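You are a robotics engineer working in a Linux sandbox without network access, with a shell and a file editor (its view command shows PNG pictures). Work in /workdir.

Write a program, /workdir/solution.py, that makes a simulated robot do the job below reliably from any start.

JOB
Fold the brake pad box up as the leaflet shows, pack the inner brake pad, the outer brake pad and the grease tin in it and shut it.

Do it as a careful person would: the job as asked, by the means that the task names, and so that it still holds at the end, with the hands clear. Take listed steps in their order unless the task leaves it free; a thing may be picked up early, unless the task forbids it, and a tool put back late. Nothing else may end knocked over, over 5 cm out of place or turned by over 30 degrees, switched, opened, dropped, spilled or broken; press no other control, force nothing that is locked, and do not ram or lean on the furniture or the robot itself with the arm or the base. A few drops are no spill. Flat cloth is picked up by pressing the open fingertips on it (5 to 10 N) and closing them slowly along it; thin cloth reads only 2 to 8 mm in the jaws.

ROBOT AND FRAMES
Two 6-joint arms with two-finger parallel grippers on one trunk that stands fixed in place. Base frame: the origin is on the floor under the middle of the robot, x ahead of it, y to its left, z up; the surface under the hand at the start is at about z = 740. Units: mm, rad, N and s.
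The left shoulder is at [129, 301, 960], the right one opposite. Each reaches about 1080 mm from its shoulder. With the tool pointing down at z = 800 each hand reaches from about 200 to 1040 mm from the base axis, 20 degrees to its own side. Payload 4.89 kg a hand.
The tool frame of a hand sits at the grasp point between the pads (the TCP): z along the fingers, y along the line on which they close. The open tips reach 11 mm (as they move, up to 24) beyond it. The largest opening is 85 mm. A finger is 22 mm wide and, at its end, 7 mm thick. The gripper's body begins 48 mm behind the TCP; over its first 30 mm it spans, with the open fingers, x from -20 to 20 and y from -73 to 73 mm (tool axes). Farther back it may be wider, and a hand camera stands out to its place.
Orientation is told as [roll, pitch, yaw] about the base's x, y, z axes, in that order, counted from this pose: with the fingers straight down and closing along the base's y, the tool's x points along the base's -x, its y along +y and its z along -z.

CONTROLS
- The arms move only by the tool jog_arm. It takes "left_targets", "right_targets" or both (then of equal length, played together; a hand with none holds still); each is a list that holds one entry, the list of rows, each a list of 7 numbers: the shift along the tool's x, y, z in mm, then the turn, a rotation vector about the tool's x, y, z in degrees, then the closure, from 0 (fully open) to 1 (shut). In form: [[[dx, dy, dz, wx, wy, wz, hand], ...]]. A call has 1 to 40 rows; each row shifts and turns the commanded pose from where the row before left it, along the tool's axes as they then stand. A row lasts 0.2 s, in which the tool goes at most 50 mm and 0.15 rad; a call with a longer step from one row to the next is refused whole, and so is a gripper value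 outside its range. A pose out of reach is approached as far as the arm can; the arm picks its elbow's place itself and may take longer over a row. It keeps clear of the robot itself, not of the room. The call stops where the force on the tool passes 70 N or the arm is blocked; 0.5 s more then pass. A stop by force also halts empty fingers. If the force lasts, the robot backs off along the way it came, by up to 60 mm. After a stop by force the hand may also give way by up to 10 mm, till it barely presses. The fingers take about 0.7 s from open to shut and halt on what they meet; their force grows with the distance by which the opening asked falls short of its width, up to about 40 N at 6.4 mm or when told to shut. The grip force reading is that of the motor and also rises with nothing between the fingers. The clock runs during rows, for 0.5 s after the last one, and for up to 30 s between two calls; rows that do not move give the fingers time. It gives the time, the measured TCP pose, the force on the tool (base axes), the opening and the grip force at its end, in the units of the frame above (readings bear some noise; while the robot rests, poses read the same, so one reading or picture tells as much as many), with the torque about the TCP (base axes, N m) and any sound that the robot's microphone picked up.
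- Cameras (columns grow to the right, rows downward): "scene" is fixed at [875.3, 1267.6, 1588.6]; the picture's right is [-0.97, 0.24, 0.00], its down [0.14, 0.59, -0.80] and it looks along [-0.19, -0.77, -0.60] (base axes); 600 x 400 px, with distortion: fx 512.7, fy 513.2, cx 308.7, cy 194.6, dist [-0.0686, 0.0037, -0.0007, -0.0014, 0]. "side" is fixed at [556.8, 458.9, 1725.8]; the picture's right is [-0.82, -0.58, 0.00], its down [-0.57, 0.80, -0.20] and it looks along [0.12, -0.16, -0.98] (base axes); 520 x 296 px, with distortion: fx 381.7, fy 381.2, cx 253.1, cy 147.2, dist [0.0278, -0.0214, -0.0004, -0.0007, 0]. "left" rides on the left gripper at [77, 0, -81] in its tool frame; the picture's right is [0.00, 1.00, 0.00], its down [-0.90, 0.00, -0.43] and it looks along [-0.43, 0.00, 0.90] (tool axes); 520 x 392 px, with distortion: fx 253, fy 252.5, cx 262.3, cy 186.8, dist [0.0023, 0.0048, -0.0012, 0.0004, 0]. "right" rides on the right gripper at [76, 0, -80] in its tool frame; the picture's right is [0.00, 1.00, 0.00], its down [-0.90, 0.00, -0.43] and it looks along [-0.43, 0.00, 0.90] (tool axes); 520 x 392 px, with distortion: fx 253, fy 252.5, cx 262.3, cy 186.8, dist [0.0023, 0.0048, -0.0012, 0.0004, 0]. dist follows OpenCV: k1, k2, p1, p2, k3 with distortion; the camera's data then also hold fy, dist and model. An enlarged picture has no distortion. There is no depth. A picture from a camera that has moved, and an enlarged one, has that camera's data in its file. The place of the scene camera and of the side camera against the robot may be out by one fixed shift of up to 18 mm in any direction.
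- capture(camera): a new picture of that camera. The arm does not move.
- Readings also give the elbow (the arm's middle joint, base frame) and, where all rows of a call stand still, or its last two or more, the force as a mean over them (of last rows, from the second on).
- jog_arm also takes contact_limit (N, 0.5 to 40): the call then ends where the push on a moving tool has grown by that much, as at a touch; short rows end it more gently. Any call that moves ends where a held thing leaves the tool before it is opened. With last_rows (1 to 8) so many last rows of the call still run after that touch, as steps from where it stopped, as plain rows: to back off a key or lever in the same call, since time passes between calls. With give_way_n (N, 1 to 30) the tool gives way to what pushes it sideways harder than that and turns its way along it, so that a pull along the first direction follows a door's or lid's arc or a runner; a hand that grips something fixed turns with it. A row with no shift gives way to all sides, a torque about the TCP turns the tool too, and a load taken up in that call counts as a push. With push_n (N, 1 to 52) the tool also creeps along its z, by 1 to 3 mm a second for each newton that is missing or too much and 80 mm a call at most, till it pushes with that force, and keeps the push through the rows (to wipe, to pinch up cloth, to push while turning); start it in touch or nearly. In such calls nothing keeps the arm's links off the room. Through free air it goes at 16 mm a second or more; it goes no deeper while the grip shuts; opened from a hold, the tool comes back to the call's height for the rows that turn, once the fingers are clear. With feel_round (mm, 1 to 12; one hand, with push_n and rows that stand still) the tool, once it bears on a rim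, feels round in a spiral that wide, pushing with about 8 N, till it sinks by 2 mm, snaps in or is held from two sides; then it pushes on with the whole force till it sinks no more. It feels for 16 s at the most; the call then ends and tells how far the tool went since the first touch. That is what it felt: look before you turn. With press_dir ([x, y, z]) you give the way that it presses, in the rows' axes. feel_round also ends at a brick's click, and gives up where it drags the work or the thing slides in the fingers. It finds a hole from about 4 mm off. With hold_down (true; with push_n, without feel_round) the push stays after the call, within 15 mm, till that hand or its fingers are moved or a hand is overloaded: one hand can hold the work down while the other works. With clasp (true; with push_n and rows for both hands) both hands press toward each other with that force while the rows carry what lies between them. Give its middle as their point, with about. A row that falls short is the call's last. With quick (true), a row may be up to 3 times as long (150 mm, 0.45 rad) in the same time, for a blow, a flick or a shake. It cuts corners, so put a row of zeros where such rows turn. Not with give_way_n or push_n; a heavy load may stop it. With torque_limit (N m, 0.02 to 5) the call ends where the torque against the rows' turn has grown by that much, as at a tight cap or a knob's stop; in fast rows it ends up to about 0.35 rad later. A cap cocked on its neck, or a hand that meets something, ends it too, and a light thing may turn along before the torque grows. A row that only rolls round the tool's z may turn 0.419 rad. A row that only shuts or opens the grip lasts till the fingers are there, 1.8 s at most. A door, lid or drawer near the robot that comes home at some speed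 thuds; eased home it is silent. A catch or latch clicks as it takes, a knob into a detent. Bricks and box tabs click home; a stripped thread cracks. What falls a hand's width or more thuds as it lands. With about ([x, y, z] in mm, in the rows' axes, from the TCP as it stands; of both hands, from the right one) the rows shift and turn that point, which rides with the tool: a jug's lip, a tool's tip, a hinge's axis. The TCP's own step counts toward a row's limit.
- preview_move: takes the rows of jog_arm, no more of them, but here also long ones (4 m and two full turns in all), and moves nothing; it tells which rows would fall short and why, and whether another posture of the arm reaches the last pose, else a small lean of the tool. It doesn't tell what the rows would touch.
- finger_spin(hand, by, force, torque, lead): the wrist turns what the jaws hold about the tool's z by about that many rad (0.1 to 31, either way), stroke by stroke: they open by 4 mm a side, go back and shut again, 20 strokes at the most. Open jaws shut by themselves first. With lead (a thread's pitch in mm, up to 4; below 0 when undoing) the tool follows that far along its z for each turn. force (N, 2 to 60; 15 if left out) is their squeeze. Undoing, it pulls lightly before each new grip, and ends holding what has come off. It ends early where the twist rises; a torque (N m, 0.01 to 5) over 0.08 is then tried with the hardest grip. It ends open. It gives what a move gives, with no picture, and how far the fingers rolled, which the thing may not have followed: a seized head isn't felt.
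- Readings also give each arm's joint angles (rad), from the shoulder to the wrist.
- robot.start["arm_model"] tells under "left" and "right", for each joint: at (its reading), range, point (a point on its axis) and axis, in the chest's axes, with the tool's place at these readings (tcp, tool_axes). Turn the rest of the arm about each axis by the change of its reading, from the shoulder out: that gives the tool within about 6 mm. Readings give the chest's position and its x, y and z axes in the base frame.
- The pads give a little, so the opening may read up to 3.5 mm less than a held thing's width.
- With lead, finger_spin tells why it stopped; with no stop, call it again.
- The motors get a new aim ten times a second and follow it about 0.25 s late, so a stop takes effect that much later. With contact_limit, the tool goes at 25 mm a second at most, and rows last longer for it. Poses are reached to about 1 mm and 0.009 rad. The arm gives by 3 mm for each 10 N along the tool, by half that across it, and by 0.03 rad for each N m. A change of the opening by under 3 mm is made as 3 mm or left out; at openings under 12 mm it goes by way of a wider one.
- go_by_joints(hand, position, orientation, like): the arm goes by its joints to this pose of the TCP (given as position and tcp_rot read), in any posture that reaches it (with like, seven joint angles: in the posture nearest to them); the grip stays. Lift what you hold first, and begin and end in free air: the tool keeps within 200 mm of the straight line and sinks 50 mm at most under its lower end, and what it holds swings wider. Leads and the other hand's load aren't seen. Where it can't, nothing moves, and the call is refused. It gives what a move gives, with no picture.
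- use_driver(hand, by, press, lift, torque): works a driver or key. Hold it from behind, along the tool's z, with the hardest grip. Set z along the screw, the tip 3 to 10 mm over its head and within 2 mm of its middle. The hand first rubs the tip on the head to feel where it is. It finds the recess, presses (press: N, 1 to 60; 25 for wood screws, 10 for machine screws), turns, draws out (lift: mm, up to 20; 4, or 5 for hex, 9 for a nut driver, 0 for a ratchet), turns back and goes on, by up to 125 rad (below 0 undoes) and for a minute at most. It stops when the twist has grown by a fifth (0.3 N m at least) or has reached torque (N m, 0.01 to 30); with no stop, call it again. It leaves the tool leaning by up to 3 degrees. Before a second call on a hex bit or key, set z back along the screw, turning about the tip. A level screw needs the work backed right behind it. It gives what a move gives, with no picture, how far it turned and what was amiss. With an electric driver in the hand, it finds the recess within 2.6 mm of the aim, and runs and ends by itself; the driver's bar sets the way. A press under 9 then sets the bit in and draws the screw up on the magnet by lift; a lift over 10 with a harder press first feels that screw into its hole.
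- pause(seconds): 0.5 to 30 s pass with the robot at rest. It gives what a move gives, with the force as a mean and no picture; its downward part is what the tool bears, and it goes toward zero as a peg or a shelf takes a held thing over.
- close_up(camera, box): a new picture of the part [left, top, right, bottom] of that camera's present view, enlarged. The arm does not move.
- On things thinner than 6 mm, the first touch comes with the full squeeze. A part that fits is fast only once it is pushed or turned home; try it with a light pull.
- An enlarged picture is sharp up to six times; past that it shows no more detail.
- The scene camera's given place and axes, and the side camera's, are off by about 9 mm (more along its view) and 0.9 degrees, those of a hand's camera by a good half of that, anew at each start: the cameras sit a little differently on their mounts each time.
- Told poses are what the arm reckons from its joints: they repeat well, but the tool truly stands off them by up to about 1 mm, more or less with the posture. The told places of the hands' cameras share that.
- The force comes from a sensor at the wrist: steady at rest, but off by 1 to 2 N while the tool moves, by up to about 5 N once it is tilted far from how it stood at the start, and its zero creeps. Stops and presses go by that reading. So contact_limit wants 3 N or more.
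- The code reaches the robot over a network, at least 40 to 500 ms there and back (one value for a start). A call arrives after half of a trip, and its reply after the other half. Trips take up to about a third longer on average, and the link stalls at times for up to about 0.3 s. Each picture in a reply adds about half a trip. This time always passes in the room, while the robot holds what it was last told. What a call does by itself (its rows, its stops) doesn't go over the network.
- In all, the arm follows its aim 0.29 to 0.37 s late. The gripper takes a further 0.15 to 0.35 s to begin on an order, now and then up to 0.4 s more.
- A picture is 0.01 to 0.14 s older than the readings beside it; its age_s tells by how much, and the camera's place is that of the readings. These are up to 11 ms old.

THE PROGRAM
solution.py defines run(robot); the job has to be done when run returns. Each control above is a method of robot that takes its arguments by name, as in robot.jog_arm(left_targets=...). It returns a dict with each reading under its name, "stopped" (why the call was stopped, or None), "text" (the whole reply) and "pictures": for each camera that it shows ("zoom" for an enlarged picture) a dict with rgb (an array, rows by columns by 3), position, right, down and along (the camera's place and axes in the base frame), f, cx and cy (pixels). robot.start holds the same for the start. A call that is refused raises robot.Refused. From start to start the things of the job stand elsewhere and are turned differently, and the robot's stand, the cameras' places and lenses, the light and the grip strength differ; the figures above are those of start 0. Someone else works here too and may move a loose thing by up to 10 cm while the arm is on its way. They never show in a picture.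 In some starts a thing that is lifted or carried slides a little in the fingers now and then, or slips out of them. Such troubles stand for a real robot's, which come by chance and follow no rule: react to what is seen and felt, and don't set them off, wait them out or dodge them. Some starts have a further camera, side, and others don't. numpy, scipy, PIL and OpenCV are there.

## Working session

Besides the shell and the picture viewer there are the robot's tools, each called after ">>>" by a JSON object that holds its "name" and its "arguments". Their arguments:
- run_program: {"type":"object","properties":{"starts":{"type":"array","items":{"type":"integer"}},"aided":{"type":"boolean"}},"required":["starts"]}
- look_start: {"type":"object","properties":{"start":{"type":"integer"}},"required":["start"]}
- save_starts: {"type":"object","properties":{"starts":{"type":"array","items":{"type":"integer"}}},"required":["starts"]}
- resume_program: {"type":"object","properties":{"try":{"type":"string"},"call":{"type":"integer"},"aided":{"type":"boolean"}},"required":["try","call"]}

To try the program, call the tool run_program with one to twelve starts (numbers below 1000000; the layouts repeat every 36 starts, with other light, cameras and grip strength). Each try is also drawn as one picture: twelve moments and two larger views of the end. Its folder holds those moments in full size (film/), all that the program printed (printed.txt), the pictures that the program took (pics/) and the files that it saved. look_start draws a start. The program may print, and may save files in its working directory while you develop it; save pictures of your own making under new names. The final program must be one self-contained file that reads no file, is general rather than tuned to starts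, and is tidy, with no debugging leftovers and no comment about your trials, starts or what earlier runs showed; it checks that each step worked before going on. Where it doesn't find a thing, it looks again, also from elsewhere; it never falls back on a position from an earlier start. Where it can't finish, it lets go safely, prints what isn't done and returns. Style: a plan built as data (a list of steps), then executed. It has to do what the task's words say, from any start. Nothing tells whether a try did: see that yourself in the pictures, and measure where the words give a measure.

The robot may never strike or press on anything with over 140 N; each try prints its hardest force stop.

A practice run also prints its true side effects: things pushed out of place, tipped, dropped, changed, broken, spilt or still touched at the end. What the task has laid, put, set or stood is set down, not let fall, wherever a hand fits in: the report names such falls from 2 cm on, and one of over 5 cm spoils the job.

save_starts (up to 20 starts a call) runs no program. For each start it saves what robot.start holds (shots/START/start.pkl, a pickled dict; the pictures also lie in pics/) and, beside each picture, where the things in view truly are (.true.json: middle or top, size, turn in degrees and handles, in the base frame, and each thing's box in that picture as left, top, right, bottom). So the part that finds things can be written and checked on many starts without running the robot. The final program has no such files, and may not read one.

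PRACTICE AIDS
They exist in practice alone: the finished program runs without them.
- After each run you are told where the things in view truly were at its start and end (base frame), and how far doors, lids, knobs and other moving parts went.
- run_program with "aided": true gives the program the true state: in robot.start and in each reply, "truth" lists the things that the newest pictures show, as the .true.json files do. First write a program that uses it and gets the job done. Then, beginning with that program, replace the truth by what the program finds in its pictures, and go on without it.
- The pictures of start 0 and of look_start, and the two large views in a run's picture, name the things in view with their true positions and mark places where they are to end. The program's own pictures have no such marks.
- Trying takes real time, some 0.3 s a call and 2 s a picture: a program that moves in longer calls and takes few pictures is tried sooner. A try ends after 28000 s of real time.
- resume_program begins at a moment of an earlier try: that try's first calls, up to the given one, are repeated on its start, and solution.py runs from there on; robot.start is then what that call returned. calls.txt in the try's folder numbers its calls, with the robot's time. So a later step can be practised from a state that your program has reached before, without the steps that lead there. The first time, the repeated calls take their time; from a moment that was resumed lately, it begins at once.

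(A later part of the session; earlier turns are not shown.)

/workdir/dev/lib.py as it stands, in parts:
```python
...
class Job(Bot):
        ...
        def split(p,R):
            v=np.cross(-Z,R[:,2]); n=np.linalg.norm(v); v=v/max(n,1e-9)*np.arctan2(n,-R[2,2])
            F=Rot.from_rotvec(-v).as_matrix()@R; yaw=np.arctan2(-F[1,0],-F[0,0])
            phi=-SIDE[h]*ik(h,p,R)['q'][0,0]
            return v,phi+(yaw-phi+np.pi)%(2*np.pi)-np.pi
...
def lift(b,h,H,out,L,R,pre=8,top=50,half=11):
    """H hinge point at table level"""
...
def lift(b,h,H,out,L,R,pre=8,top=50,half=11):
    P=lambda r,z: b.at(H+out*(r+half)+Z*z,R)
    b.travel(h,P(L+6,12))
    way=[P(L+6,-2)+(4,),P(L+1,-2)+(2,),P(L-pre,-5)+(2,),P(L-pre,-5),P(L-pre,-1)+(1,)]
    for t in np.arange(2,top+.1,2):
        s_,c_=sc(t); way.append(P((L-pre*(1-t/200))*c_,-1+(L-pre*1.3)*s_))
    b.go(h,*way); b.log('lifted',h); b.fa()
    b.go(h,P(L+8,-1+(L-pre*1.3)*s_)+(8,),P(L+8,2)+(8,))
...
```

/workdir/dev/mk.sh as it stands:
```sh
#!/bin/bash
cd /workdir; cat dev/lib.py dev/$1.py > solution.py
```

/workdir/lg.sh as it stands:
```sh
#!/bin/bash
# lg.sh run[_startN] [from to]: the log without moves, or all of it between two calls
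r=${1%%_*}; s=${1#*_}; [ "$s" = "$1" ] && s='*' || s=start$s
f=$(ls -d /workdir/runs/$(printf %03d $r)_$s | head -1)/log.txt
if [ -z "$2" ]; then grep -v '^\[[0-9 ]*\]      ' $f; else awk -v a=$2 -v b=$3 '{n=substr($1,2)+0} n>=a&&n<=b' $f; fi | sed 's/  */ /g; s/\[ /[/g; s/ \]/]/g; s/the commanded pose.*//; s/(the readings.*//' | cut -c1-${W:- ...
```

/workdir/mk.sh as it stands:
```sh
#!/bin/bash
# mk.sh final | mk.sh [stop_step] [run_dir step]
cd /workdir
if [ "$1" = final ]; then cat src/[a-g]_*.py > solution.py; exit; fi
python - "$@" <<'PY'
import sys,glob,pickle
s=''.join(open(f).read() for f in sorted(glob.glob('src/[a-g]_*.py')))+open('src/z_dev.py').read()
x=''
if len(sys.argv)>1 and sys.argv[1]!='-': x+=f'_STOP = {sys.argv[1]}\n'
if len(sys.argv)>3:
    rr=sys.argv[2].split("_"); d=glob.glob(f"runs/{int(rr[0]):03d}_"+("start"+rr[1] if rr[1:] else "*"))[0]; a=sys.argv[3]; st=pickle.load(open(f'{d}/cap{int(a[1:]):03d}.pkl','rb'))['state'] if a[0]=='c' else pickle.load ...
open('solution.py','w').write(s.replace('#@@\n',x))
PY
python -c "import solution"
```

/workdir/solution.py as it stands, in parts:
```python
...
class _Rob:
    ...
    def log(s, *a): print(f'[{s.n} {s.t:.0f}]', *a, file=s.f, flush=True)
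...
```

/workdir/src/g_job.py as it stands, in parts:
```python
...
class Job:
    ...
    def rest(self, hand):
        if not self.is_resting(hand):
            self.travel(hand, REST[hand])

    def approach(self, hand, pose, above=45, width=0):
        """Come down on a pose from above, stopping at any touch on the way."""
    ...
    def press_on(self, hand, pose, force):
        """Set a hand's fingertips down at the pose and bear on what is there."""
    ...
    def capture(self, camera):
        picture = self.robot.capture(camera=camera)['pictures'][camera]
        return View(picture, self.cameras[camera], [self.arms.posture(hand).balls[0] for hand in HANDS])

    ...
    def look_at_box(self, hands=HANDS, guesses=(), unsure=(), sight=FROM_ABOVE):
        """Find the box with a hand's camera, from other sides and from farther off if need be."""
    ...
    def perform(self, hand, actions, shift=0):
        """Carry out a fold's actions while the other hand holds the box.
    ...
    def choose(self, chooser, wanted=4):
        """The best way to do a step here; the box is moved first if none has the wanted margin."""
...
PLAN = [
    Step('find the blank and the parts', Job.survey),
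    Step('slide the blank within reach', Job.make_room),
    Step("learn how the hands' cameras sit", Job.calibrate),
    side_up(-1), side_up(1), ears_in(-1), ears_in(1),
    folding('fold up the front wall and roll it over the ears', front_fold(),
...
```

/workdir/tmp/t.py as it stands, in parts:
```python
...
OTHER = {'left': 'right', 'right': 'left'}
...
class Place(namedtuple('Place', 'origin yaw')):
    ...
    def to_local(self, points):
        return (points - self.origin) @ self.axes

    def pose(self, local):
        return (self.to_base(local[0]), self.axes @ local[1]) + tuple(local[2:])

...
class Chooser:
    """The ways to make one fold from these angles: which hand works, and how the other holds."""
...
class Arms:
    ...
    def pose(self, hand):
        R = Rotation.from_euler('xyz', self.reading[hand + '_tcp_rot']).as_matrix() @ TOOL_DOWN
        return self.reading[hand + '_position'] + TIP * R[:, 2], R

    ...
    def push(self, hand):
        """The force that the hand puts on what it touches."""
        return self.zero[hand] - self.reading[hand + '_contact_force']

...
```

```bash
cd /workdir; grep 'see share\|TROUBLE' runs/085_start46/log.txt | awk -F'[][]' '{split($2,a," "); if (a[1]>205) print}' | cut -c1-190; grep 'see share\|TROUBLE' runs/085_start68/log.txt | awk -F'[][]' '{split($2,a," "); if (a[1]>250) print}' | cut -c1-190; cat exp.sh; cat tmp/front_exp.py | head -40
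```

```text
[206 552] see share 0.99 moved 2.0 box [631.9 -71.5] 104.0 err [ 1.5 -0.3] 0.0 | ls=94/92 lfe=91/86 lbe=90/88 rs=94/92 rfe=89/87? rbe=88/87
[214 568] see share 0.98 moved 2.0 box [631.8 -73.4] 104.0 err [-0.4  0.3] -0.0 | ls=94/92 lfe=91/86 lbe=90/88 rs=94/92 rfe=89/87 rbe=88/87
[238 632] TROUBLE the inner wall has slipped from the finger ['carry_out', 'do', '<lambda>', 'crease', 'perform', 'shove']
[243 647] see share 0.98 moved 2.4 box [631.4 -71.2] 104.1 err [ 0.7 -0.5] 0.1 | fw=1/0 wt=4/0? iw=31/36? ls=94/92 lfe=91/86 lbe=90/88 rs=94/92 rfe=89/87? rbe=88/87
[250 662] see share 0.98 moved 1.9 box [630.7 -73.1] 104.1 err [-1.   0.5] 0.1 | fw=1/0 wt=4/0 iw=31/36? ls=94/92 lfe=91/86 lbe=90/88 rs=94/92 rfe=89/87 rbe=88/87
[264 703] TROUBLE the inner wall has slipped from the finger ['carry_out', 'do', '<lambda>', 'crease', 'perform', 'shove']
[269 718] see share 0.98 moved 2.1 box [630.3 -71.1] 104.1 err [1.1 0.4] 0.1 | fw=49/49 wt=3/3 iw=56/57 ls=94/91 lfe=91/88 lbe=90/88 rs=94/92? rfe=89/88? rbe=88/87
[278 737] see share 1.00 moved 1.7 box [630.4 -72.6] 104.2 err [-0.4  0.7] 0.2 | fw=49/49 wt=3/3 iw=56/57 ls=94/80 lfe=91/86 lbe=90/88 rs=94/92 rfe=89/88 rbe=88/87
[284 760] TROUBLE stopped in row 20 (left hand): the force on the tool passed its limit  ['<lambda>', 'crease', 'perform', 'go', 'play']
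[289 771] see share 1.00 moved 5.4 box [628.1 -71.2] 105.5 err [ 0.8 -0.3] 0.5 | fw=44/53? wt=14/14 iw=70/57 ls=94/80 lfe=91/86? lbe=90/88 rs=94/91 rfe=89/90 rbe=88/87
[297 790] see share 0.92 moved 1.1 box [627.8 -71.9] 105.4 err [0.1 0.2] 0.4 | fw=44/53 wt=14/14 iw=70/57 ls=94/80 lfe=91/86 lbe=90/88 rs=94/91 rfe=89/90 rbe=88/87
[311 825] TROUBLE the inner wall has slipped from the finger ['carry_out', 'do', '<lambda>', 'crease', 'perform', 'shove']
[316 839] see share 0.85 moved 12.6 box [621.7 -76.6] 102.9 err [-0.5  0.5] -0.1 | fw=95/96 wt=89/23 iw=90/43 ls=94/14 lfe=91/58? lbe=90/88 rs=94/14? rfe=89/58? rbe=88/87
[324 858] TROUBLE the box isn't seen where it should be ['do', '<lambda>', 'crease', 'look_at_box', 'see_box']
[326 861] TROUBLE the box isn't seen where it should be ['do', '<lambda>', 'crease', 'look_at_box', 'see_box']
[328 864] TROUBLE the box isn't seen where it should be ['do', '<lambda>', 'crease', 'look_at_box', 'see_box']
[330 866] see share 0.87 moved 0.9 box [622.3 -76.1] 102.9 err [0.1 0.7] -0.1 | fw=95/95 wt=89/23 iw=90/44 ls=94/14 lfe=91/57 lbe=90/88 rs=94/14 rfe=89/58? rbe=88/87
[345 909] TROUBLE the inner wall has slipped from the finger ['carry_out', 'do', '<lambda>', 'crease', 'perform', 'shove']
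[350 924] TROUBLE the box isn't seen where it should be ['carry_out', 'carry_out', 'recover', 'look_at_box', 'see_box']
[352 928] TROUBLE the box isn't seen where it should be ['carry_out', 'carry_out', 'recover', 'look_at_box', 'see_box']
[354 932] TROUBLE the box isn't seen where it should be ['carry_out', 'carry_out', 'recover', 'look_at_box', 'see_box']
[356 936] see share 0.76 moved 2.2 box [621.7 -74. ] 102.8 err [2.2 0.8] -0.2 | fw=97/98? wt=88/23 iw=90/43 ls=94/16? lfe=91/54? lbe=90/85 rs=94/16 rfe=89/54? rbe=88/86
[363 952] TROUBLE the box isn't seen where it should be ['do', '<lambda>', 'crease', 'look_at_box', 'see_box']
[365 954] TROUBLE the box isn't seen where it should be ['do', '<lambda>', 'crease', 'look_at_box', 'see_box']
[367 957] TROUBLE the box isn't seen where it should be ['do', '<lambda>', 'crease', 'look_at_box', 'see_box']
[369 960] see share 0.81 moved 3.6 box [622.4 -77.2] 102.6 err [-1.   0.8] -0.4 | fw=97/97 wt=88/23 iw=90/43 ls=94/16 lfe=91/53 lbe=90/85 rs=94/16 rfe=89/54? rbe=88/86
[384 1002] TROUBLE the inner wall has slipped from the finger ['carry_out', 'do', '<lambda>', 'crease', 'perform', 'shove']
[389 1016] TROUBLE the box isn't seen where it should be ['carry_out', 'carry_out', 'recover', 'look_at_box', 'see_box']
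[391 1020] TROUBLE the box isn't seen where it should be ['carry_out', 'carry_out', 'recover', 'look_at_box', 'see_box']
[393 1024] TROUBLE the box isn't seen where it should be ['carry_out', 'carry_out', 'recover', 'look_at_box', 'see_box']
[395 1028] see share 0.77 moved 2.7 box [622.2 -74.7] 102.7 err [1.4 0.5] -0.3 | fw=97/98? wt=88/23 iw=90/43 ls=94/16? lfe=91/54? lbe=90/85 rs=94/16 rfe=89/54? rbe=88/86
[402 1043] TROUBLE the box isn't seen where it should be ['do', '<lambda>', 'crease', 'look_at_box', 'see_box']
[404 1046] TROUBLE the box isn't seen where it should be ['do', '<lambda>', 'crease', 'look_at_box', 'see_box']
[406 1048] TROUBLE the box isn't seen where it should be ['do', '<lambda>', 'crease', 'look_at_box', 'see_box']
[408 1052] see share 0.90 moved 2.0 box [622.8 -76.7] 102.7 err [-0.6  0.3] -0.3 | fw=97/97 wt=88/23 iw=90/43 ls=94/16 lfe=91/53 lbe=90/85 rs=94/16 rfe=89/54? rbe=88/86
[422 1093] TROUBLE the inner wall has slipped from the finger ['carry_out', 'do', '<lambda>', 'crease', 'perform', 'shove']
[427 1110] TROUBLE the box isn't seen where it should be ['carry_out', 'carry_out', 'recover', 'look_at_box', 'see_box']
[429 1113] TROUBLE the box isn't seen where it should be ['carry_out', 'carry_out', 'recover', 'look_at_box', 'see_box']
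[431 1118] TROUBLE the box isn't seen where it should be ['carry_out', 'carry_out', 'recover', 'look_at_box', 'see_box']
[433 1121] see share 0.76 moved 2.0 box [622.2 -74.9] 102.6 err [2.3 0.3] -0.4 | fw=97/98? wt=87/23 iw=90/43 ls=94/16? lfe=91/53? lbe=90/85 rs=94/16 rfe=89/54? rbe=88/86
[440 1137] TROUBLE the box isn't seen where it should be ['do', '<lambda>', 'crease', 'look_at_box', 'see_box']
[442 1139] TROUBLE the box isn't seen where it should be ['do', '<lambda>', 'crease', 'look_at_box', 'see_box']
[444 1142] TROUBLE the box isn't seen where it should be ['do', '<lambda>', 'crease', 'look_at_box', 'see_box']
[446 1145] see share 0.90 moved 2.2 box [622.6 -77. ] 102.6 err [0.1 0.4] -0.4 | fw=97/97 wt=87/23 iw=90/43 ls=94/16 lfe=91/52 lbe=90/85 rs=94/16 rfe=89/54? rbe=88/86
[461 1187] TROUBLE the inner wall has slipped from the finger ['carry_out', 'do', '<lambda>', 'crease', 'perform', 'shove']
[256 706] see share 1.00 moved 1.3 box [613.9 233.3] 106.4 err [-0.6  0.3] 0.4 | ls=94/92 lfe=91/89 lbe=95/89 rs=95/92 rfe=87/88 rbe=87/86
[279 770] TROUBLE the inner wall has slipped from the finger ['carry_out', 'do', '<lambda>', 'crease', 'perform', 'shove']
[284 790] see share 0.99 moved 1.8 box [612.7 233.3] 106.8 err [-0.6  0.4] -0.2 | fw=-1/-0? wt=25/-0? iw=2/35? ls=94/92 lfe=91/89 lbe=95/89 rs=95/92 rfe=87/87 rbe=87/86
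[292 812] see share 0.99 moved 0.6 box [613.  233.7] 106.8 err [-0.3  0.1] -0.2 | fw=-1/-0 wt=25/-0 iw=2/35? ls=94/92 lfe=91/89 lbe=95/89 rs=95/92 rfe=87/87 rbe=87/86
[307 858] TROUBLE the inner wall has slipped from the finger ['carry_out', 'do', '<lambda>', 'crease', 'perform', 'shove']
[312 879] see share 0.99 moved 0.7 box [612.7 234.1] 106.9 err [-0.7  0.6] -0.1 | fw=43/48? wt=27/6? iw=41/56 ls=94/92 lfe=91/89? lbe=95/89 rs=95/92 rfe=87/88 rbe=87/86
[320 899] see share 0.99 moved 1.0 box [612.2 233.9] 106.7 err [-0.8  1.1] -0.3 | fw=43/48 wt=27/6 iw=41/56 ls=94/92 lfe=91/89 lbe=95/89 rs=95/92 rfe=87/88 rbe=87/86
[328 924] TROUBLE stopped in row 19 (left hand): the force on the tool passed its limit  ['<lambda>', 'crease', 'perform', 'go', 'play']
[333 934] see share 0.99 moved 48.1 box [581.4 223.3] 115.5 err [-0.3  0.8] 0.5 | fw=45/53 wt=29/8 iw=42/52 ls=94/78 lfe=91/89? lbe=95/89 rs=95/91 rfe=87/94 rbe=87/86
[340 949] see share 0.98 moved 0.4 box [581.5 223.3] 115.4 err [-0.4  0.7] 0.4 | fw=45/53 wt=29/7 iw=42/52 ls=94/78 lfe=91/89 lbe=95/89 rs=95/91 rfe=87/94 rbe=87/86
[348 974] TROUBLE stopped in row 19 (left hand): the force on the tool passed its limit  ['<lambda>', 'crease', 'perform', 'go', 'play']
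[353 992] see share 0.99 moved 2.6 box [580.3 223.3] 116.1 err [-0.3  0.9] 0.1 | fw=49/54? wt=31/13? iw=44/56 ls=94/80 lfe=91/89? lbe=95/88 rs=95/90 rfe=87/94 rbe=87/86
[361 1013] see share 0.99 moved 0.6 box [579.9 223.1] 116.0 err [-0.3  1.4] 0.0 | fw=49/54 wt=31/13 iw=44/56 ls=94/80 lfe=91/89 lbe=95/88 rs=95/90 rfe=87/94 rbe=87/86
[368 1037] TROUBLE stopped in row 18 (left hand): the force on the tool passed its limit  ['<lambda>', 'crease', 'perform', 'go', 'play']
[373 1054] see share 0.99 moved 44.6 box [552.1 206.7] 123.1 err [-0.3  0.1] 0.1 | fw=44/54? wt=33/13 iw=48/56 ls=94/80 lfe=91/89? lbe=95/88 rs=95/90 rfe=87/95 rbe=87/86
[381 1074] see share 0.97 moved 1.1 box [551.1 206.6] 123.2 err [-0.7  1.5] 0.2 | fw=44/54 wt=33/13 iw=48/55 ls=94/80 lfe=91/89 lbe=95/88 rs=95/90 rfe=87/95 rbe=87/86
[388 1098] TROUBLE stopped in row 18 (left hand): the force on the tool passed its limit  ['<lambda>', 'crease', 'perform', 'go', 'play']
[393 1110] see share 0.98 moved 48.7 box [523.8 184. ] 130.7 err [-1.4  1.5] -0.3 | fw=51/54 wt=31/13 iw=41/55 ls=94/80 lfe=91/89 lbe=95/88 rs=95/89 rfe=87/95 rbe=87/86
[401 1128] see share 0.98 moved 0.4 box [523.6 184.3] 130.7 err [-1.   1.4] -0.3 | fw=51/54 wt=31/13 iw=41/55 ls=94/80 lfe=91/89 lbe=95/88 rs=95/89 rfe=87/95 rbe=87/86
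[408 1149] TROUBLE stopped in row 4 (right hand): the force on the tool passed its limit  ['<lambda>', 'crease', 'perform', 'go', 'play']
[413 1161] see share 0.94 moved 52.5 box [492.9 156.5] 137.1 err [-0.2  1.9] 0.1 | fw=50/54? wt=33/13? iw=41/56 ls=94/80 lfe=91/89 lbe=95/88 rs=95/88 rfe=87/95 rbe=87/86
[421 1179] see share 0.99 moved 1.4 box [493.8 156.2] 136.9 err [-1.1  1.4] -0.1 | fw=50/54 wt=33/13 iw=41/56 ls=94/80 lfe=91/89 lbe=95/88 rs=95/88 rfe=87/95 rbe=87/86
[428 1202] TROUBLE stopped in row 16 (left hand): the force on the tool passed its limit  ['<lambda>', 'crease', 'perform', 'go', 'play']
#!/bin/bash
# exp.sh run step < code defining exp(j)
cd /workdir; ./mk.sh - $1 $2; cat - >> solution.py; printf '\ndef _run(robot):\n    exp(Job(robot))\n' >> solution.py; python -c "import solution"
def ang(j,tag,h):
    f=set()
    for c in j.cameras: j.robot.capture(camera=c); f|=j.robot.fresh
    B=j.room.box; t=_truebox(j.robot); a=j.arms
    j.robot.log(tag,' '.join(f"{''.join(w[0] for w in k.split())}{j.robot.truth[k]['now']:.0f}" for k in ('front wall','wall top','inner wall','left side','right side','left front ear','right front ear') if k in f),'box',B.to_local(t.origin)[1].round(1),'tip',B.to_local(a.pose(h)[0])[1:],'F',(a.push(h)@B.axes)[1:],'hold',(a.push(OTHER[h])@B.axes)[1:])
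def prep(j):
    room=j.room; step=PLAN[7]
    hand, actions, hold = j.choose(Chooser(step.fold, room.angles)); holder=OTHER[hand]
    j.press_on(holder, room.box.pose(hold), 15); j.look_at_box([hand])
    j.approach(hand, room.box.pose(actions[0][:2])); j.pressing.add(hand)
    k=[i for i,a in enumerate(actions) if isinstance(a,Brace)][1]
    shift=j.perform(hand, actions[1:k+1]); return hand,shift,actions[k+1:]
```

```bash
cd /workdir; cat > tmp/fx.py <<'EOF'
def ang(j,tag,h,cap=True):
    f=set()
    for c in (h,'side','scene') if cap else (): j.robot.capture(camera=c); f|=j.robot.fresh
    B=j.room.box; a=j.arms
    j.robot.log('@',tag,' '.join(f"{''.join(w[0] for w in k.split())}{j.robot.truth[k]['now']:.0f}" for k in ('front wall','wall top','inner wall','left side','right side','left front ear','right front ear') if k in f),'tip',B.to_local(a.pose(h)[0])[1:],'F',(a.push(h)@B.axes)[1:])
def prep(j):
    room=j.room; step=PLAN[7]
    hand, actions, hold = j.choose(Chooser(step.fold, room.angles)); holder=OTHER[hand]
    j.press_on(holder, room.box.pose(hold), 15); j.look_at_box([hand])
    j.approach(hand, room.box.pose(actions[0][:2])); j.pressing.add(hand)
    j.perform(hand, actions[1:2]); return hand,actions
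EOF
(cat tmp/fx.py; cat <<'EOF'
def exp(j):
    hand,actions=prep(j); lift=actions[2]
    shift=j.perform(hand,lift.moves); j.perform(hand,lift.rise,shift); ang(j,'20',hand)
    for i in range(0,18,2):
        j.perform(hand,lift.rest[i:i+2],shift); ang(j,24+2*i,hand)
    j.perform(hand,lift.rest[18:],shift); ang(j,'away',hand)
EOF
) | ./exp.sh 85_46 7
```

```text
runs/085_start46 call 206
```

>>> {"name": "resume_program", "arguments": {"try": "085_start46", "call": 206, "aided": true}}

```text
start 46: the program ran to its end; ended at 615 s after 61 calls; force stops 0; side effects: pad box is still touched; picture: runs/086_start46/film.png
truly, at the start (base frame, mm): brake pad box middle [724.0, -54.0, 741.0], turned 91.0 degrees; inner brake pad middle [916.0, -284.0, 749.0], turned -2.0 degrees; brake pad box inside top [722.0, -54.0, 743.0], turned 91.0 degrees; outer brake pad middle [705.0, -301.0, 749.0], turned -43.0 degrees; grease tin middle [577.0, -296.0, 749.0], turned 173.0 degrees; brake pad box right lid wing middle [532.0, 45.0, 741.0], turned to 0.0 degrees (shut 90.0, open 0.0); brake pad box right back ear middle [626.0, 56.0, 741.0], turned to 0.0 degrees (shut 90.0, open 0.0); brake pad box lid middle [537.0, -59.0, 741.0], turned to 0.0 degrees (shut 90.0, open 0.0); brake pad box right side middle [721.0, 59.0, 741.0], turned to 0.0 degrees (shut 90.0, open 0.0); brake pad box back wall middle [628.0, -56.0, 741.0], turned to -0.0 degrees (shut 90.0, open 0.0); brake pad box lid flap middle [451.0, -61.0, 741.0], turned to 0.0 degrees (shut 90.0, open 0.0); brake pad box left lid wing middle [537.0, -162.0, 741.0], turned to 0.0 degrees (shut 90.0, open 0.0); box leaflet middle [727.0, -484.0, 873.0], turned 180.0 degrees;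 brake pad box left back ear middle [631.0, -169.0, 741.0], turned to 0.0 degrees (shut 90.0, open 0.0); brake pad box right front ear middle [819.0, 61.0, 741.0], turned to -0.0 degrees (shut 90.0, open 0.0); brake pad box front wall middle [819.0, -52.0, 741.0], turned to -0.0 degrees (shut 90.0, open 0.0)
truly, at the end (base frame, mm): brake pad box middle [632.0, -73.0, 741.0], turned 104.0 degrees; inner brake pad middle [916.0, -284.0, 749.0], turned -2.0 degrees; brake pad box inside top [630.0, -73.0, 743.0], turned 104.0 degrees; outer brake pad middle [705.0, -301.0, 749.0], turned -43.0 degrees; grease tin middle [416.0, -346.0, 749.0], turned 173.0 degrees; brake pad box back wall middle [539.0, -96.0, 741.0], turned to 0.3 degrees (shut 90.0, open 0.0); brake pad box inner wall middle [771.0, -38.0, 750.0], turned to 0.4 degrees (shut 90.0, open 0.0); brake pad box left back ear middle [579.0, -154.0, 762.0], turned to 88.4 degrees (shut 90.0, open 0.0); brake pad box right back ear middle [546.0, -26.0, 762.0], turned to 86.8 degrees (shut 90.0, open 0.0); brake pad box wall top middle [748.0, -43.0, 743.0], turned to 17.8 degrees (shut 90.0, open 0.0); brake pad box left side middle [654.0, -161.0, 763.0], turned to 91.8 degrees (shut 90.0, open 0.0); brake pad box right side middle [609.0, 15.0, 763.0], turned to 92.0 degrees (shut 90.0, open 0.0); brake pad box front wall middle [725.0, -49.0, 741.0], turned to -0.1 degrees (shut 90.0, open 0.0); brake pad box left front ear middle [717.0, -117.0, 762.0], turned to 86.2 degrees (shut 90.0, open 0.0); brake pad box right front ear middle [686.0, 7.0, 762.0], turned to 87.2 degrees (shut 90.0, open 0.0); brake pad box lid middle [451.0, -118.0, 742.0], turned to -0.1 degrees (shut 90.0, open 0.0)
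truly, parts that move: brake pad box right lid wing turns from 90 (shut) to 0 (open) degrees: 0 at the start, 0 to 0.2 on the way, 0.2 at the end; brake pad box right back ear turns from 90 (shut) to 0 (open) degrees: 0 at the start, -78.9 to 156.6 on the way, 86.8 at the end; brake pad box lid turns from 90 (shut) to 0 (open) degrees: 0 at the start, -0.1 to 0.1 on the way, -0.1 at the end; brake pad box right side turns from 90 (shut) to 0 (open) degrees: 0 at the start, 0 to 160.9 on the way, 92 at the end; brake pad box back wall turns from 90 (shut) to 0 (open) degrees: -0 at the start, -0.1 to 0.3 on the way, 0.3 at the end; brake pad box lid flap turns from 90 (shut) to 0 (open) degrees: 0 at the start, 0 to 0.2 on the way, 0.1 at the end; brake pad box left lid wing turns from 90 (shut) to 0 (open) degrees: 0 at the start, 0 to 0.2 on the way, 0.1 at the end; brake pad box left back ear turns from 90 (shut) to 0 (open) degrees: 0 at the start, -78.9 to 156.1 on the way, 88.4 at the end
```

```bash
cd /workdir; grep -h '@' $(ls -d runs/* | tail -1)/log.txt | tr -s ' '; for r in runs/08[25]_*; do grep -A40 '===== 7' $r/log.txt | grep -B1 -m1 ' 18 tip' | tr -s ' ' | sed 's/aim.*push/F/; s/other.*//; s/\[[0-9]* [0-9]*\]//' | tr '\n' ' '; echo $r; done
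```

```text
[226 594] @ 20 fw4 wt5 iw5 ls92 rs92 lfe86 rfe87 tip [-173.9 14.5] F [13.5 -0.2]
[230 595] @ 24 fw6 wt6 iw6 ls92 rs92 lfe86 rfe87 tip [-173.1 18.1] F [10.2 -0.7]
[234 597] @ 28 fw7 wt7 iw6 ls92 rs92 lfe86 rfe87 tip [-172.4 21.5] F [ 9.6 -0.3]
[238 599] @ 32 fw7 wt9 iw8 ls92 rs92 lfe86 rfe87 tip [-171.4 24.3] F [11. -0.9]
[242 600] @ 36 fw8 wt11 iw10 ls92 rs92 lfe86 rfe87 tip [-170.2 27. ] F [11.1 -1.7]
[246 602] @ 40 fw8 wt12 iw12 ls92 rs92 lfe86 rfe87 tip [-168.5 30.3] F [12. -2.4]
[250 604] @ 44 fw8 wt14 iw14 ls92 rs92 lfe86 rfe87 tip [-166.8 33. ] F [12.8 -3.3]
[254 606] @ 48 fw5 wt24 iw14 ls92 rs92 lfe86 rfe87 tip [-163.7 35.2] F [11.3 -4. ]
[258 607] @ 52 fw2 wt32 iw14 ls92 rs92 lfe86 rfe87 tip [-160.9 36.8] F [ 9.5 -3.9]
[262 609] @ 56 fw1 wt39 iw14 ls92 rs92 lfe86 rfe87 tip [-157.6 38.4] F [ 8.6 -3.9]
[267 614] @ away fw-0 wt18 iw0 ls92 rs92 lfe86 rfe87 tip [-185.5 37.3] F [-0.5 -0.3]
 left 11 tip [ 0.8 -173.5 14.3] F [ 0.6 14.9 -0.6]   left 18 tip [ 1. -155.9 37.6] F [ 0.5 7.2 -3.6]  runs/082_start0
 left 11 tip [ 0.6 -173.5 14.6] F [ 1. 13.3 -1.6]   left 18 tip [ 0.8 -156.7 38.6] F [ 0.7 8.2 -4. ]  runs/082_start26
 left 11 tip [ 0.9 -174.8 12.7] F [ 2.3 12.3 0.2]   left 18 tip [ 2. -159.1 36.9] F [ 1.3 8.5 -3.9]  runs/082_start27
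 right 11 tip [ -1.3 -175. 12.8] F [-3.2 11.4 -0.1]   right 18 tip [ -1.4 -159.1 36.7] F [ 0.3 10.7 -5.5]  runs/082_start3
 left 11 tip [ 0.9 -174.2 14.7] F [ 3.7 13.4 -0.6]   left 18 tip [ 1.1 -158.2 38.7] F [ 2.6 7.8 -3.8]  runs/082_start31
 left 11 tip [ 0.2 -174.4 13.7] F [ 0.3 13.2 -1. ]   left 18 tip [ -0.3 -157.2 37.9] F [-0.9 7.4 -3.1]  runs/082_start33
 right 11 tip [ -0.2 -173.8 11.3] F [-1.4 13. -0.6]   right 18 tip [ -0.4 -158. 36.4] F [-0.8 11.7 -7.8]  runs/082_start35
 left 11 tip [ 0.1 -174.1 14.5] F [ 0.6 13.5 -0.4]   left 18 tip [ 0.4 -156.9 38.6] F [-1.2 10.3 -5.9]  runs/082_start8
 left 11 tip [ 1.5 -173.2 13.6] F [ 1.4 15.2 -1. ]   left 18 tip [ 1.4 -155.7 38.4] F [ 0.7 9.6 -6.3]  runs/085_start36
 ===== 7 fold up the front wall and roll it over the ears  right 18 tip [-2.1 28.9 65. ] F [0.7 0.7 0.2]  runs/085_start37
 left 11 tip [ 1.2 -174.4 15.4] F [ 1.8 14.4 -1.3]   left 18 tip [ 1.4 -156.9 38.1] F [-0. 7.1 -3.7]  runs/085_start38
 right 11 tip [ -0.3 -174.5 13. ] F [-4.2 11.8 -0.6]   right 18 tip [ -1.2 -157.8 36.7] F [-1.1 8.4 -5.6]  runs/085_start40
 left 11 tip [ 0.6 -174.1 13.8] F [ 3.3 11.6 -0.5]   left 18 tip [ 1. -158. 37.9] F [ 1.5 8.2 -3.8]  runs/085_start41
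 right 11 tip [ -0. -174.7 12.9] F [-1.8 10.8 0.2]   right 18 tip [ -0.2 -159.5 36.9] F [-1.9 10.9 -6.3]  runs/085_start42
 left 11 tip [ 0.5 -174.1 13.7] F [ 3.6 12.9 -0.4]   left 18 tip [ 1.4 -153.9 34.6] F [-0.3 1.1 -0.2]  runs/085_start46
 left 11 tip [ 0.4 -173.2 13.8] F [ 0.6 15.6 -1.1]   left 18 tip [ 0.6 -155.6 37.5] F [-0.1 8. -4.7]  runs/085_start47
 right 11 tip [ 0. -174.2 13.7] F [ 1.5 9.9 -0.7]   right 18 tip [ -0. -158.3 37.4] F [ 1.5 8.6 -5.4]  runs/085_start48
 left 11 tip [ 1.4 -174.5 14.4] F [ 2.7 12.6 -1. ]   left 18 tip [ 2. -157.9 38.5] F [ 0.2 7.7 -2.8]  runs/085_start59
 left 11 tip [ 0.1 -173.5 14.7] F [ 1.1 13.7 -1.3]   left 18 tip [ 0.4 -155.7 39.2] F [ 3. 8.7 -5.7]  runs/085_start62
 left 11 tip [ 1.8 -173.9 15.5] F [ 1.4 12.4 -1. ]   left 18 tip [ 1.9 -154.8 36.5] F [-0.6 0.1 -0.5]  runs/085_start68
```

```bash
cd /workdir; (cat tmp/fx.py; cat <<'EOF'
def exp(j):
    hand,actions=prep(j); lift=actions[2]
    shift=j.perform(hand,lift.moves); j.perform(hand,lift.rise,shift); ang(j,'20',hand,False)
    j.perform(hand,lift.rest[:18],shift); ang(j,56,hand)
    j.perform(hand,lift.rest[18:],shift); ang(j,'away',hand)
EOF
) | ./exp.sh 85_46 7
```

```text
runs/085_start46 call 206
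```

>>> {"name": "resume_program", "arguments": {"try": "085_start46", "call": 206, "aided": true}}

```text
start 46: the program ran to its end; ended at 601 s after 26 calls; force stops 0; side effects: pad box is still touched; picture: runs/087_start46/film.png
truly, at the start (base frame, mm): brake pad box middle [724.0, -54.0, 741.0], turned 91.0 degrees; inner brake pad middle [916.0, -284.0, 749.0], turned -2.0 degrees; brake pad box inside top [722.0, -54.0, 743.0], turned 91.0 degrees; outer brake pad middle [705.0, -301.0, 749.0], turned -43.0 degrees; grease tin middle [577.0, -296.0, 749.0], turned 173.0 degrees; brake pad box right lid wing middle [532.0, 45.0, 741.0], turned to 0.0 degrees (shut 90.0, open 0.0); brake pad box right back ear middle [626.0, 56.0, 741.0], turned to 0.0 degrees (shut 90.0, open 0.0); brake pad box lid middle [537.0, -59.0, 741.0], turned to 0.0 degrees (shut 90.0, open 0.0); brake pad box right side middle [721.0, 59.0, 741.0], turned to 0.0 degrees (shut 90.0, open 0.0); brake pad box back wall middle [628.0, -56.0, 741.0], turned to -0.0 degrees (shut 90.0, open 0.0); brake pad box lid flap middle [451.0, -61.0, 741.0], turned to 0.0 degrees (shut 90.0, open 0.0); brake pad box left lid wing middle [537.0, -162.0, 741.0], turned to 0.0 degrees (shut 90.0, open 0.0); box leaflet middle [727.0, -484.0, 873.0], turned 180.0 degrees; brake pad box left back ear middle [631.0, -169.0, 741.0], turned to 0.0 degrees (shut 90.0, open 0.0); brake pad box right front ear middle [819.0, 61.0, 741.0], turned to -0.0 degrees (shut 90.0, open 0.0); brake pad box front wall middle [819.0, -52.0, 741.0], turned to -0.0 degrees (shut 90.0, open 0.0)
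truly, at the end (base frame, mm): brake pad box middle [632.0, -73.0, 741.0], turned 104.0 degrees; inner brake pad middle [916.0, -284.0, 749.0], turned -2.0 degrees; brake pad box inside top [630.0, -73.0, 743.0], turned 104.0 degrees; outer brake pad middle [705.0, -301.0, 749.0], turned -43.0 degrees; grease tin middle [416.0, -346.0, 749.0], turned 173.0 degrees; brake pad box back wall middle [539.0, -96.0, 741.0], turned to 0.3 degrees (shut 90.0, open 0.0); brake pad box inner wall middle [771.0, -38.0, 751.0], turned to 0.0 degrees (shut 90.0, open 0.0); brake pad box left back ear middle [579.0, -154.0, 762.0], turned to 88.4 degrees (shut 90.0, open 0.0); brake pad box right back ear middle [546.0, -26.0, 762.0], turned to 86.8 degrees (shut 90.0, open 0.0); brake pad box wall top middle [749.0, -43.0, 743.0], turned to 17.7 degrees (shut 90.0, open 0.0); brake pad box left side middle [654.0, -161.0, 763.0], turned to 91.9 degrees (shut 90.0, open 0.0); brake pad box right side middle [610.0, 15.0, 763.0], turned to 92.1 degrees (shut 90.0, open 0.0); brake pad box front wall middle [725.0, -49.0, 742.0], turned to 0.7 degrees (shut 90.0, open 0.0); brake pad box left front ear middle [718.0, -117.0, 762.0], turned to 86.2 degrees (shut 90.0, open 0.0); brake pad box right front ear middle [686.0, 7.0, 762.0], turned to 87.2 degrees (shut 90.0, open 0.0); brake pad box lid middle [451.0, -118.0, 742.0], turned to -0.1 degrees (shut 90.0, open 0.0)
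truly, parts that move: brake pad box right lid wing turns from 90 (shut) to 0 (open) degrees: 0 at the start, 0 to 0 on the way, 0 at the end; brake pad box right back ear turns from 90 (shut) to 0 (open) degrees: 0 at the start, 0 to 86.9 on the way, 86.8 at the end; brake pad box lid turns from 90 (shut) to 0 (open) degrees: 0 at the start, -0.1 to 0 on the way, -0.1 at the end; brake pad box right side turns from 90 (shut) to 0 (open) degrees: 0 at the start, 0 to 92.1 on the way, 92.1 at the end; brake pad box back wall turns from 90 (shut) to 0 (open) degrees: -0 at the start, -0 to 0.3 on the way, 0.3 at the end; brake pad box lid flap turns from 90 (shut) to 0 (open) degrees: 0 at the start, 0 to 0.1 on the way, 0.1 at the end; brake pad box left lid wing turns from 90 (shut) to 0 (open) degrees: 0 at the start, 0 to 0.1 on the way, 0.1 at the end; brake pad box left back ear turns from 90 (shut) to 0 (open) degrees: 0 at the start, 0 to 88.4 on the way, 88.4 at the end
```

```bash
cd /workdir; grep -h '@' $(ls -d runs/* | tail -1)/log.txt | tr -s ' '; W=150 ./lg.sh 87_46 218 227
```

```text
[223 592] @ 20 tip [-173.9 13.5] F [13.7 -0.4]
[227 596] @ 56 fw-0 wt39 iw15 ls92 rs92 lfe86 rfe87 tip [-156.8 38.5] F [ 8.7 -4.3]
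[232 600] @ away fw1 wt18 iw0 ls92 rs92 lfe86 rfe87 tip [-184.1 36.4] F [-0.7 -0.3]
[218 581] right 1 tip [-1.7 28. 6.7] aim [-2.8 29.1 -13.4] push [-1.1 -5.7 -45.7] other [0.3 -0.1 -0.3] w 0
[219 584] left 7 tip [0.6 -179.8 -0.1] aim [0.5 -180.4 -2.7] push [-0.3 0.8 -3.7] other [-1. -5.1 -45.] w 0
[220 586] left 8 tip [0.2 -175.5 0.1] aim [0.9 -173.7 -5.5] push [2.2 6.6 -6.8] other [-1.1 -5.3 -45.] w 0
[221 588] left 4 tip [0.2 -175.4 0.4] aim [-1.6 -166.2 -5.5] push [0.1 23.1 -5.2] other [-1.1 -6.4 -45.7] w 0
[222 588] left 1 tip [0.2 -175.3 0.4] aim [-1.1 -169.3 -3.6] push [-1.1 16.7 -4.2] other [-1.1 -6.3 -45.7] w 0
[223 592] left 11 tip [0.4 -173.9 13.5] aim [0.2 -169.5 11.8] push [2.4 13.7 -0.4] other [-1. -6.8 -45.9] w 0
[223 592] @ 20 tip [-173.9 13.5] F [13.7 -0.4]
[224 596] left 18 tip [1.6 -156.8 38.5] aim [1.1 -154.5 34.8] push [0.9 8.7 -4.3] other [-0.9 -6.9 -45.5] w 0
[227 596] @ 56 fw-0 wt39 iw15 ls92 rs92 lfe86 rfe87 tip [-156.8 38.5] F [8.7 -4.3]
```

```bash
cd /workdir; ls; wc -l src/*; cat mk.sh; cat exp.sh; cat tmp/fx.py
```

```text
dev
exp.sh
lg.sh
mk.sh
pics
runs
shots
sm.sh
solution.py
src
st.sh
start0
tmp
x.sh
   152 src/a_base.py
   115 src/b_box.py
   305 src/c_see.py
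   202 src/d_folds.py
   505 src/e_plan.py
   103 src/f_arms.py
   655 src/g_job.py
   124 src/z_dev.py
  2161 total
#!/bin/bash
# mk.sh final | mk.sh [stop_step] [run_dir step]
cd /workdir
if [ "$1" = final ]; then cat src/[a-g]_*.py > solution.py; exit; fi
python - "$@" <<'PY'
import sys,glob,pickle
s=''.join(open(f).read() for f in sorted(glob.glob('src/[a-g]_*.py')))+open('src/z_dev.py').read()
x=''
if len(sys.argv)>1 and sys.argv[1]!='-': x+=f'_STOP = {sys.argv[1]}\n'
if len(sys.argv)>3:
    rr=sys.argv[2].split("_"); d=glob.glob(f"runs/{int(rr[0]):03d}_"+("start"+rr[1] if rr[1:] else "*"))[0]; a=sys.argv[3]; st=pickle.load(open(f'{d}/cap{int(a[1:]):03d}.pkl','rb'))['state'] if a[0]=='c' else pickle.load(open(f'{d}/state{int(a):02d}.pkl','rb')); x+=f'_RESUME = {st!r}\n'; print(d,'call',st['n'])
open('solution.py','w').write(s.replace('#@@\n',x))
PY
python -c "import solution"
#!/bin/bash
# exp.sh run step < code defining exp(j)
cd /workdir; ./mk.sh - $1 $2; cat - >> solution.py; printf '\ndef _run(robot):\n    exp(Job(robot))\n' >> solution.py; python -c "import solution"
def ang(j,tag,h,cap=True):
    f=set()
    for c in (h,'side','scene') if cap else (): j.robot.capture(camera=c); f|=j.robot.fresh
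    B=j.room.box; a=j.arms
    j.robot.log('@',tag,' '.join(f"{''.join(w[0] for w in k.split())}{j.robot.truth[k]['now']:.0f}" for k in ('front wall','wall top','inner wall','left side','right side','left front ear','right front ear') if k in f),'tip',B.to_local(a.pose(h)[0])[1:],'F',(a.push(h)@B.axes)[1:])
def prep(j):
    room=j.room; step=PLAN[7]
    hand, actions, hold = j.choose(Chooser(step.fold, room.angles)); holder=OTHER[hand]
    j.press_on(holder, room.box.pose(hold), 15); j.look_at_box([hand])
    j.approach(hand, room.box.pose(actions[0][:2])); j.pressing.add(hand)
    j.perform(hand, actions[1:2]); return hand,actions
```

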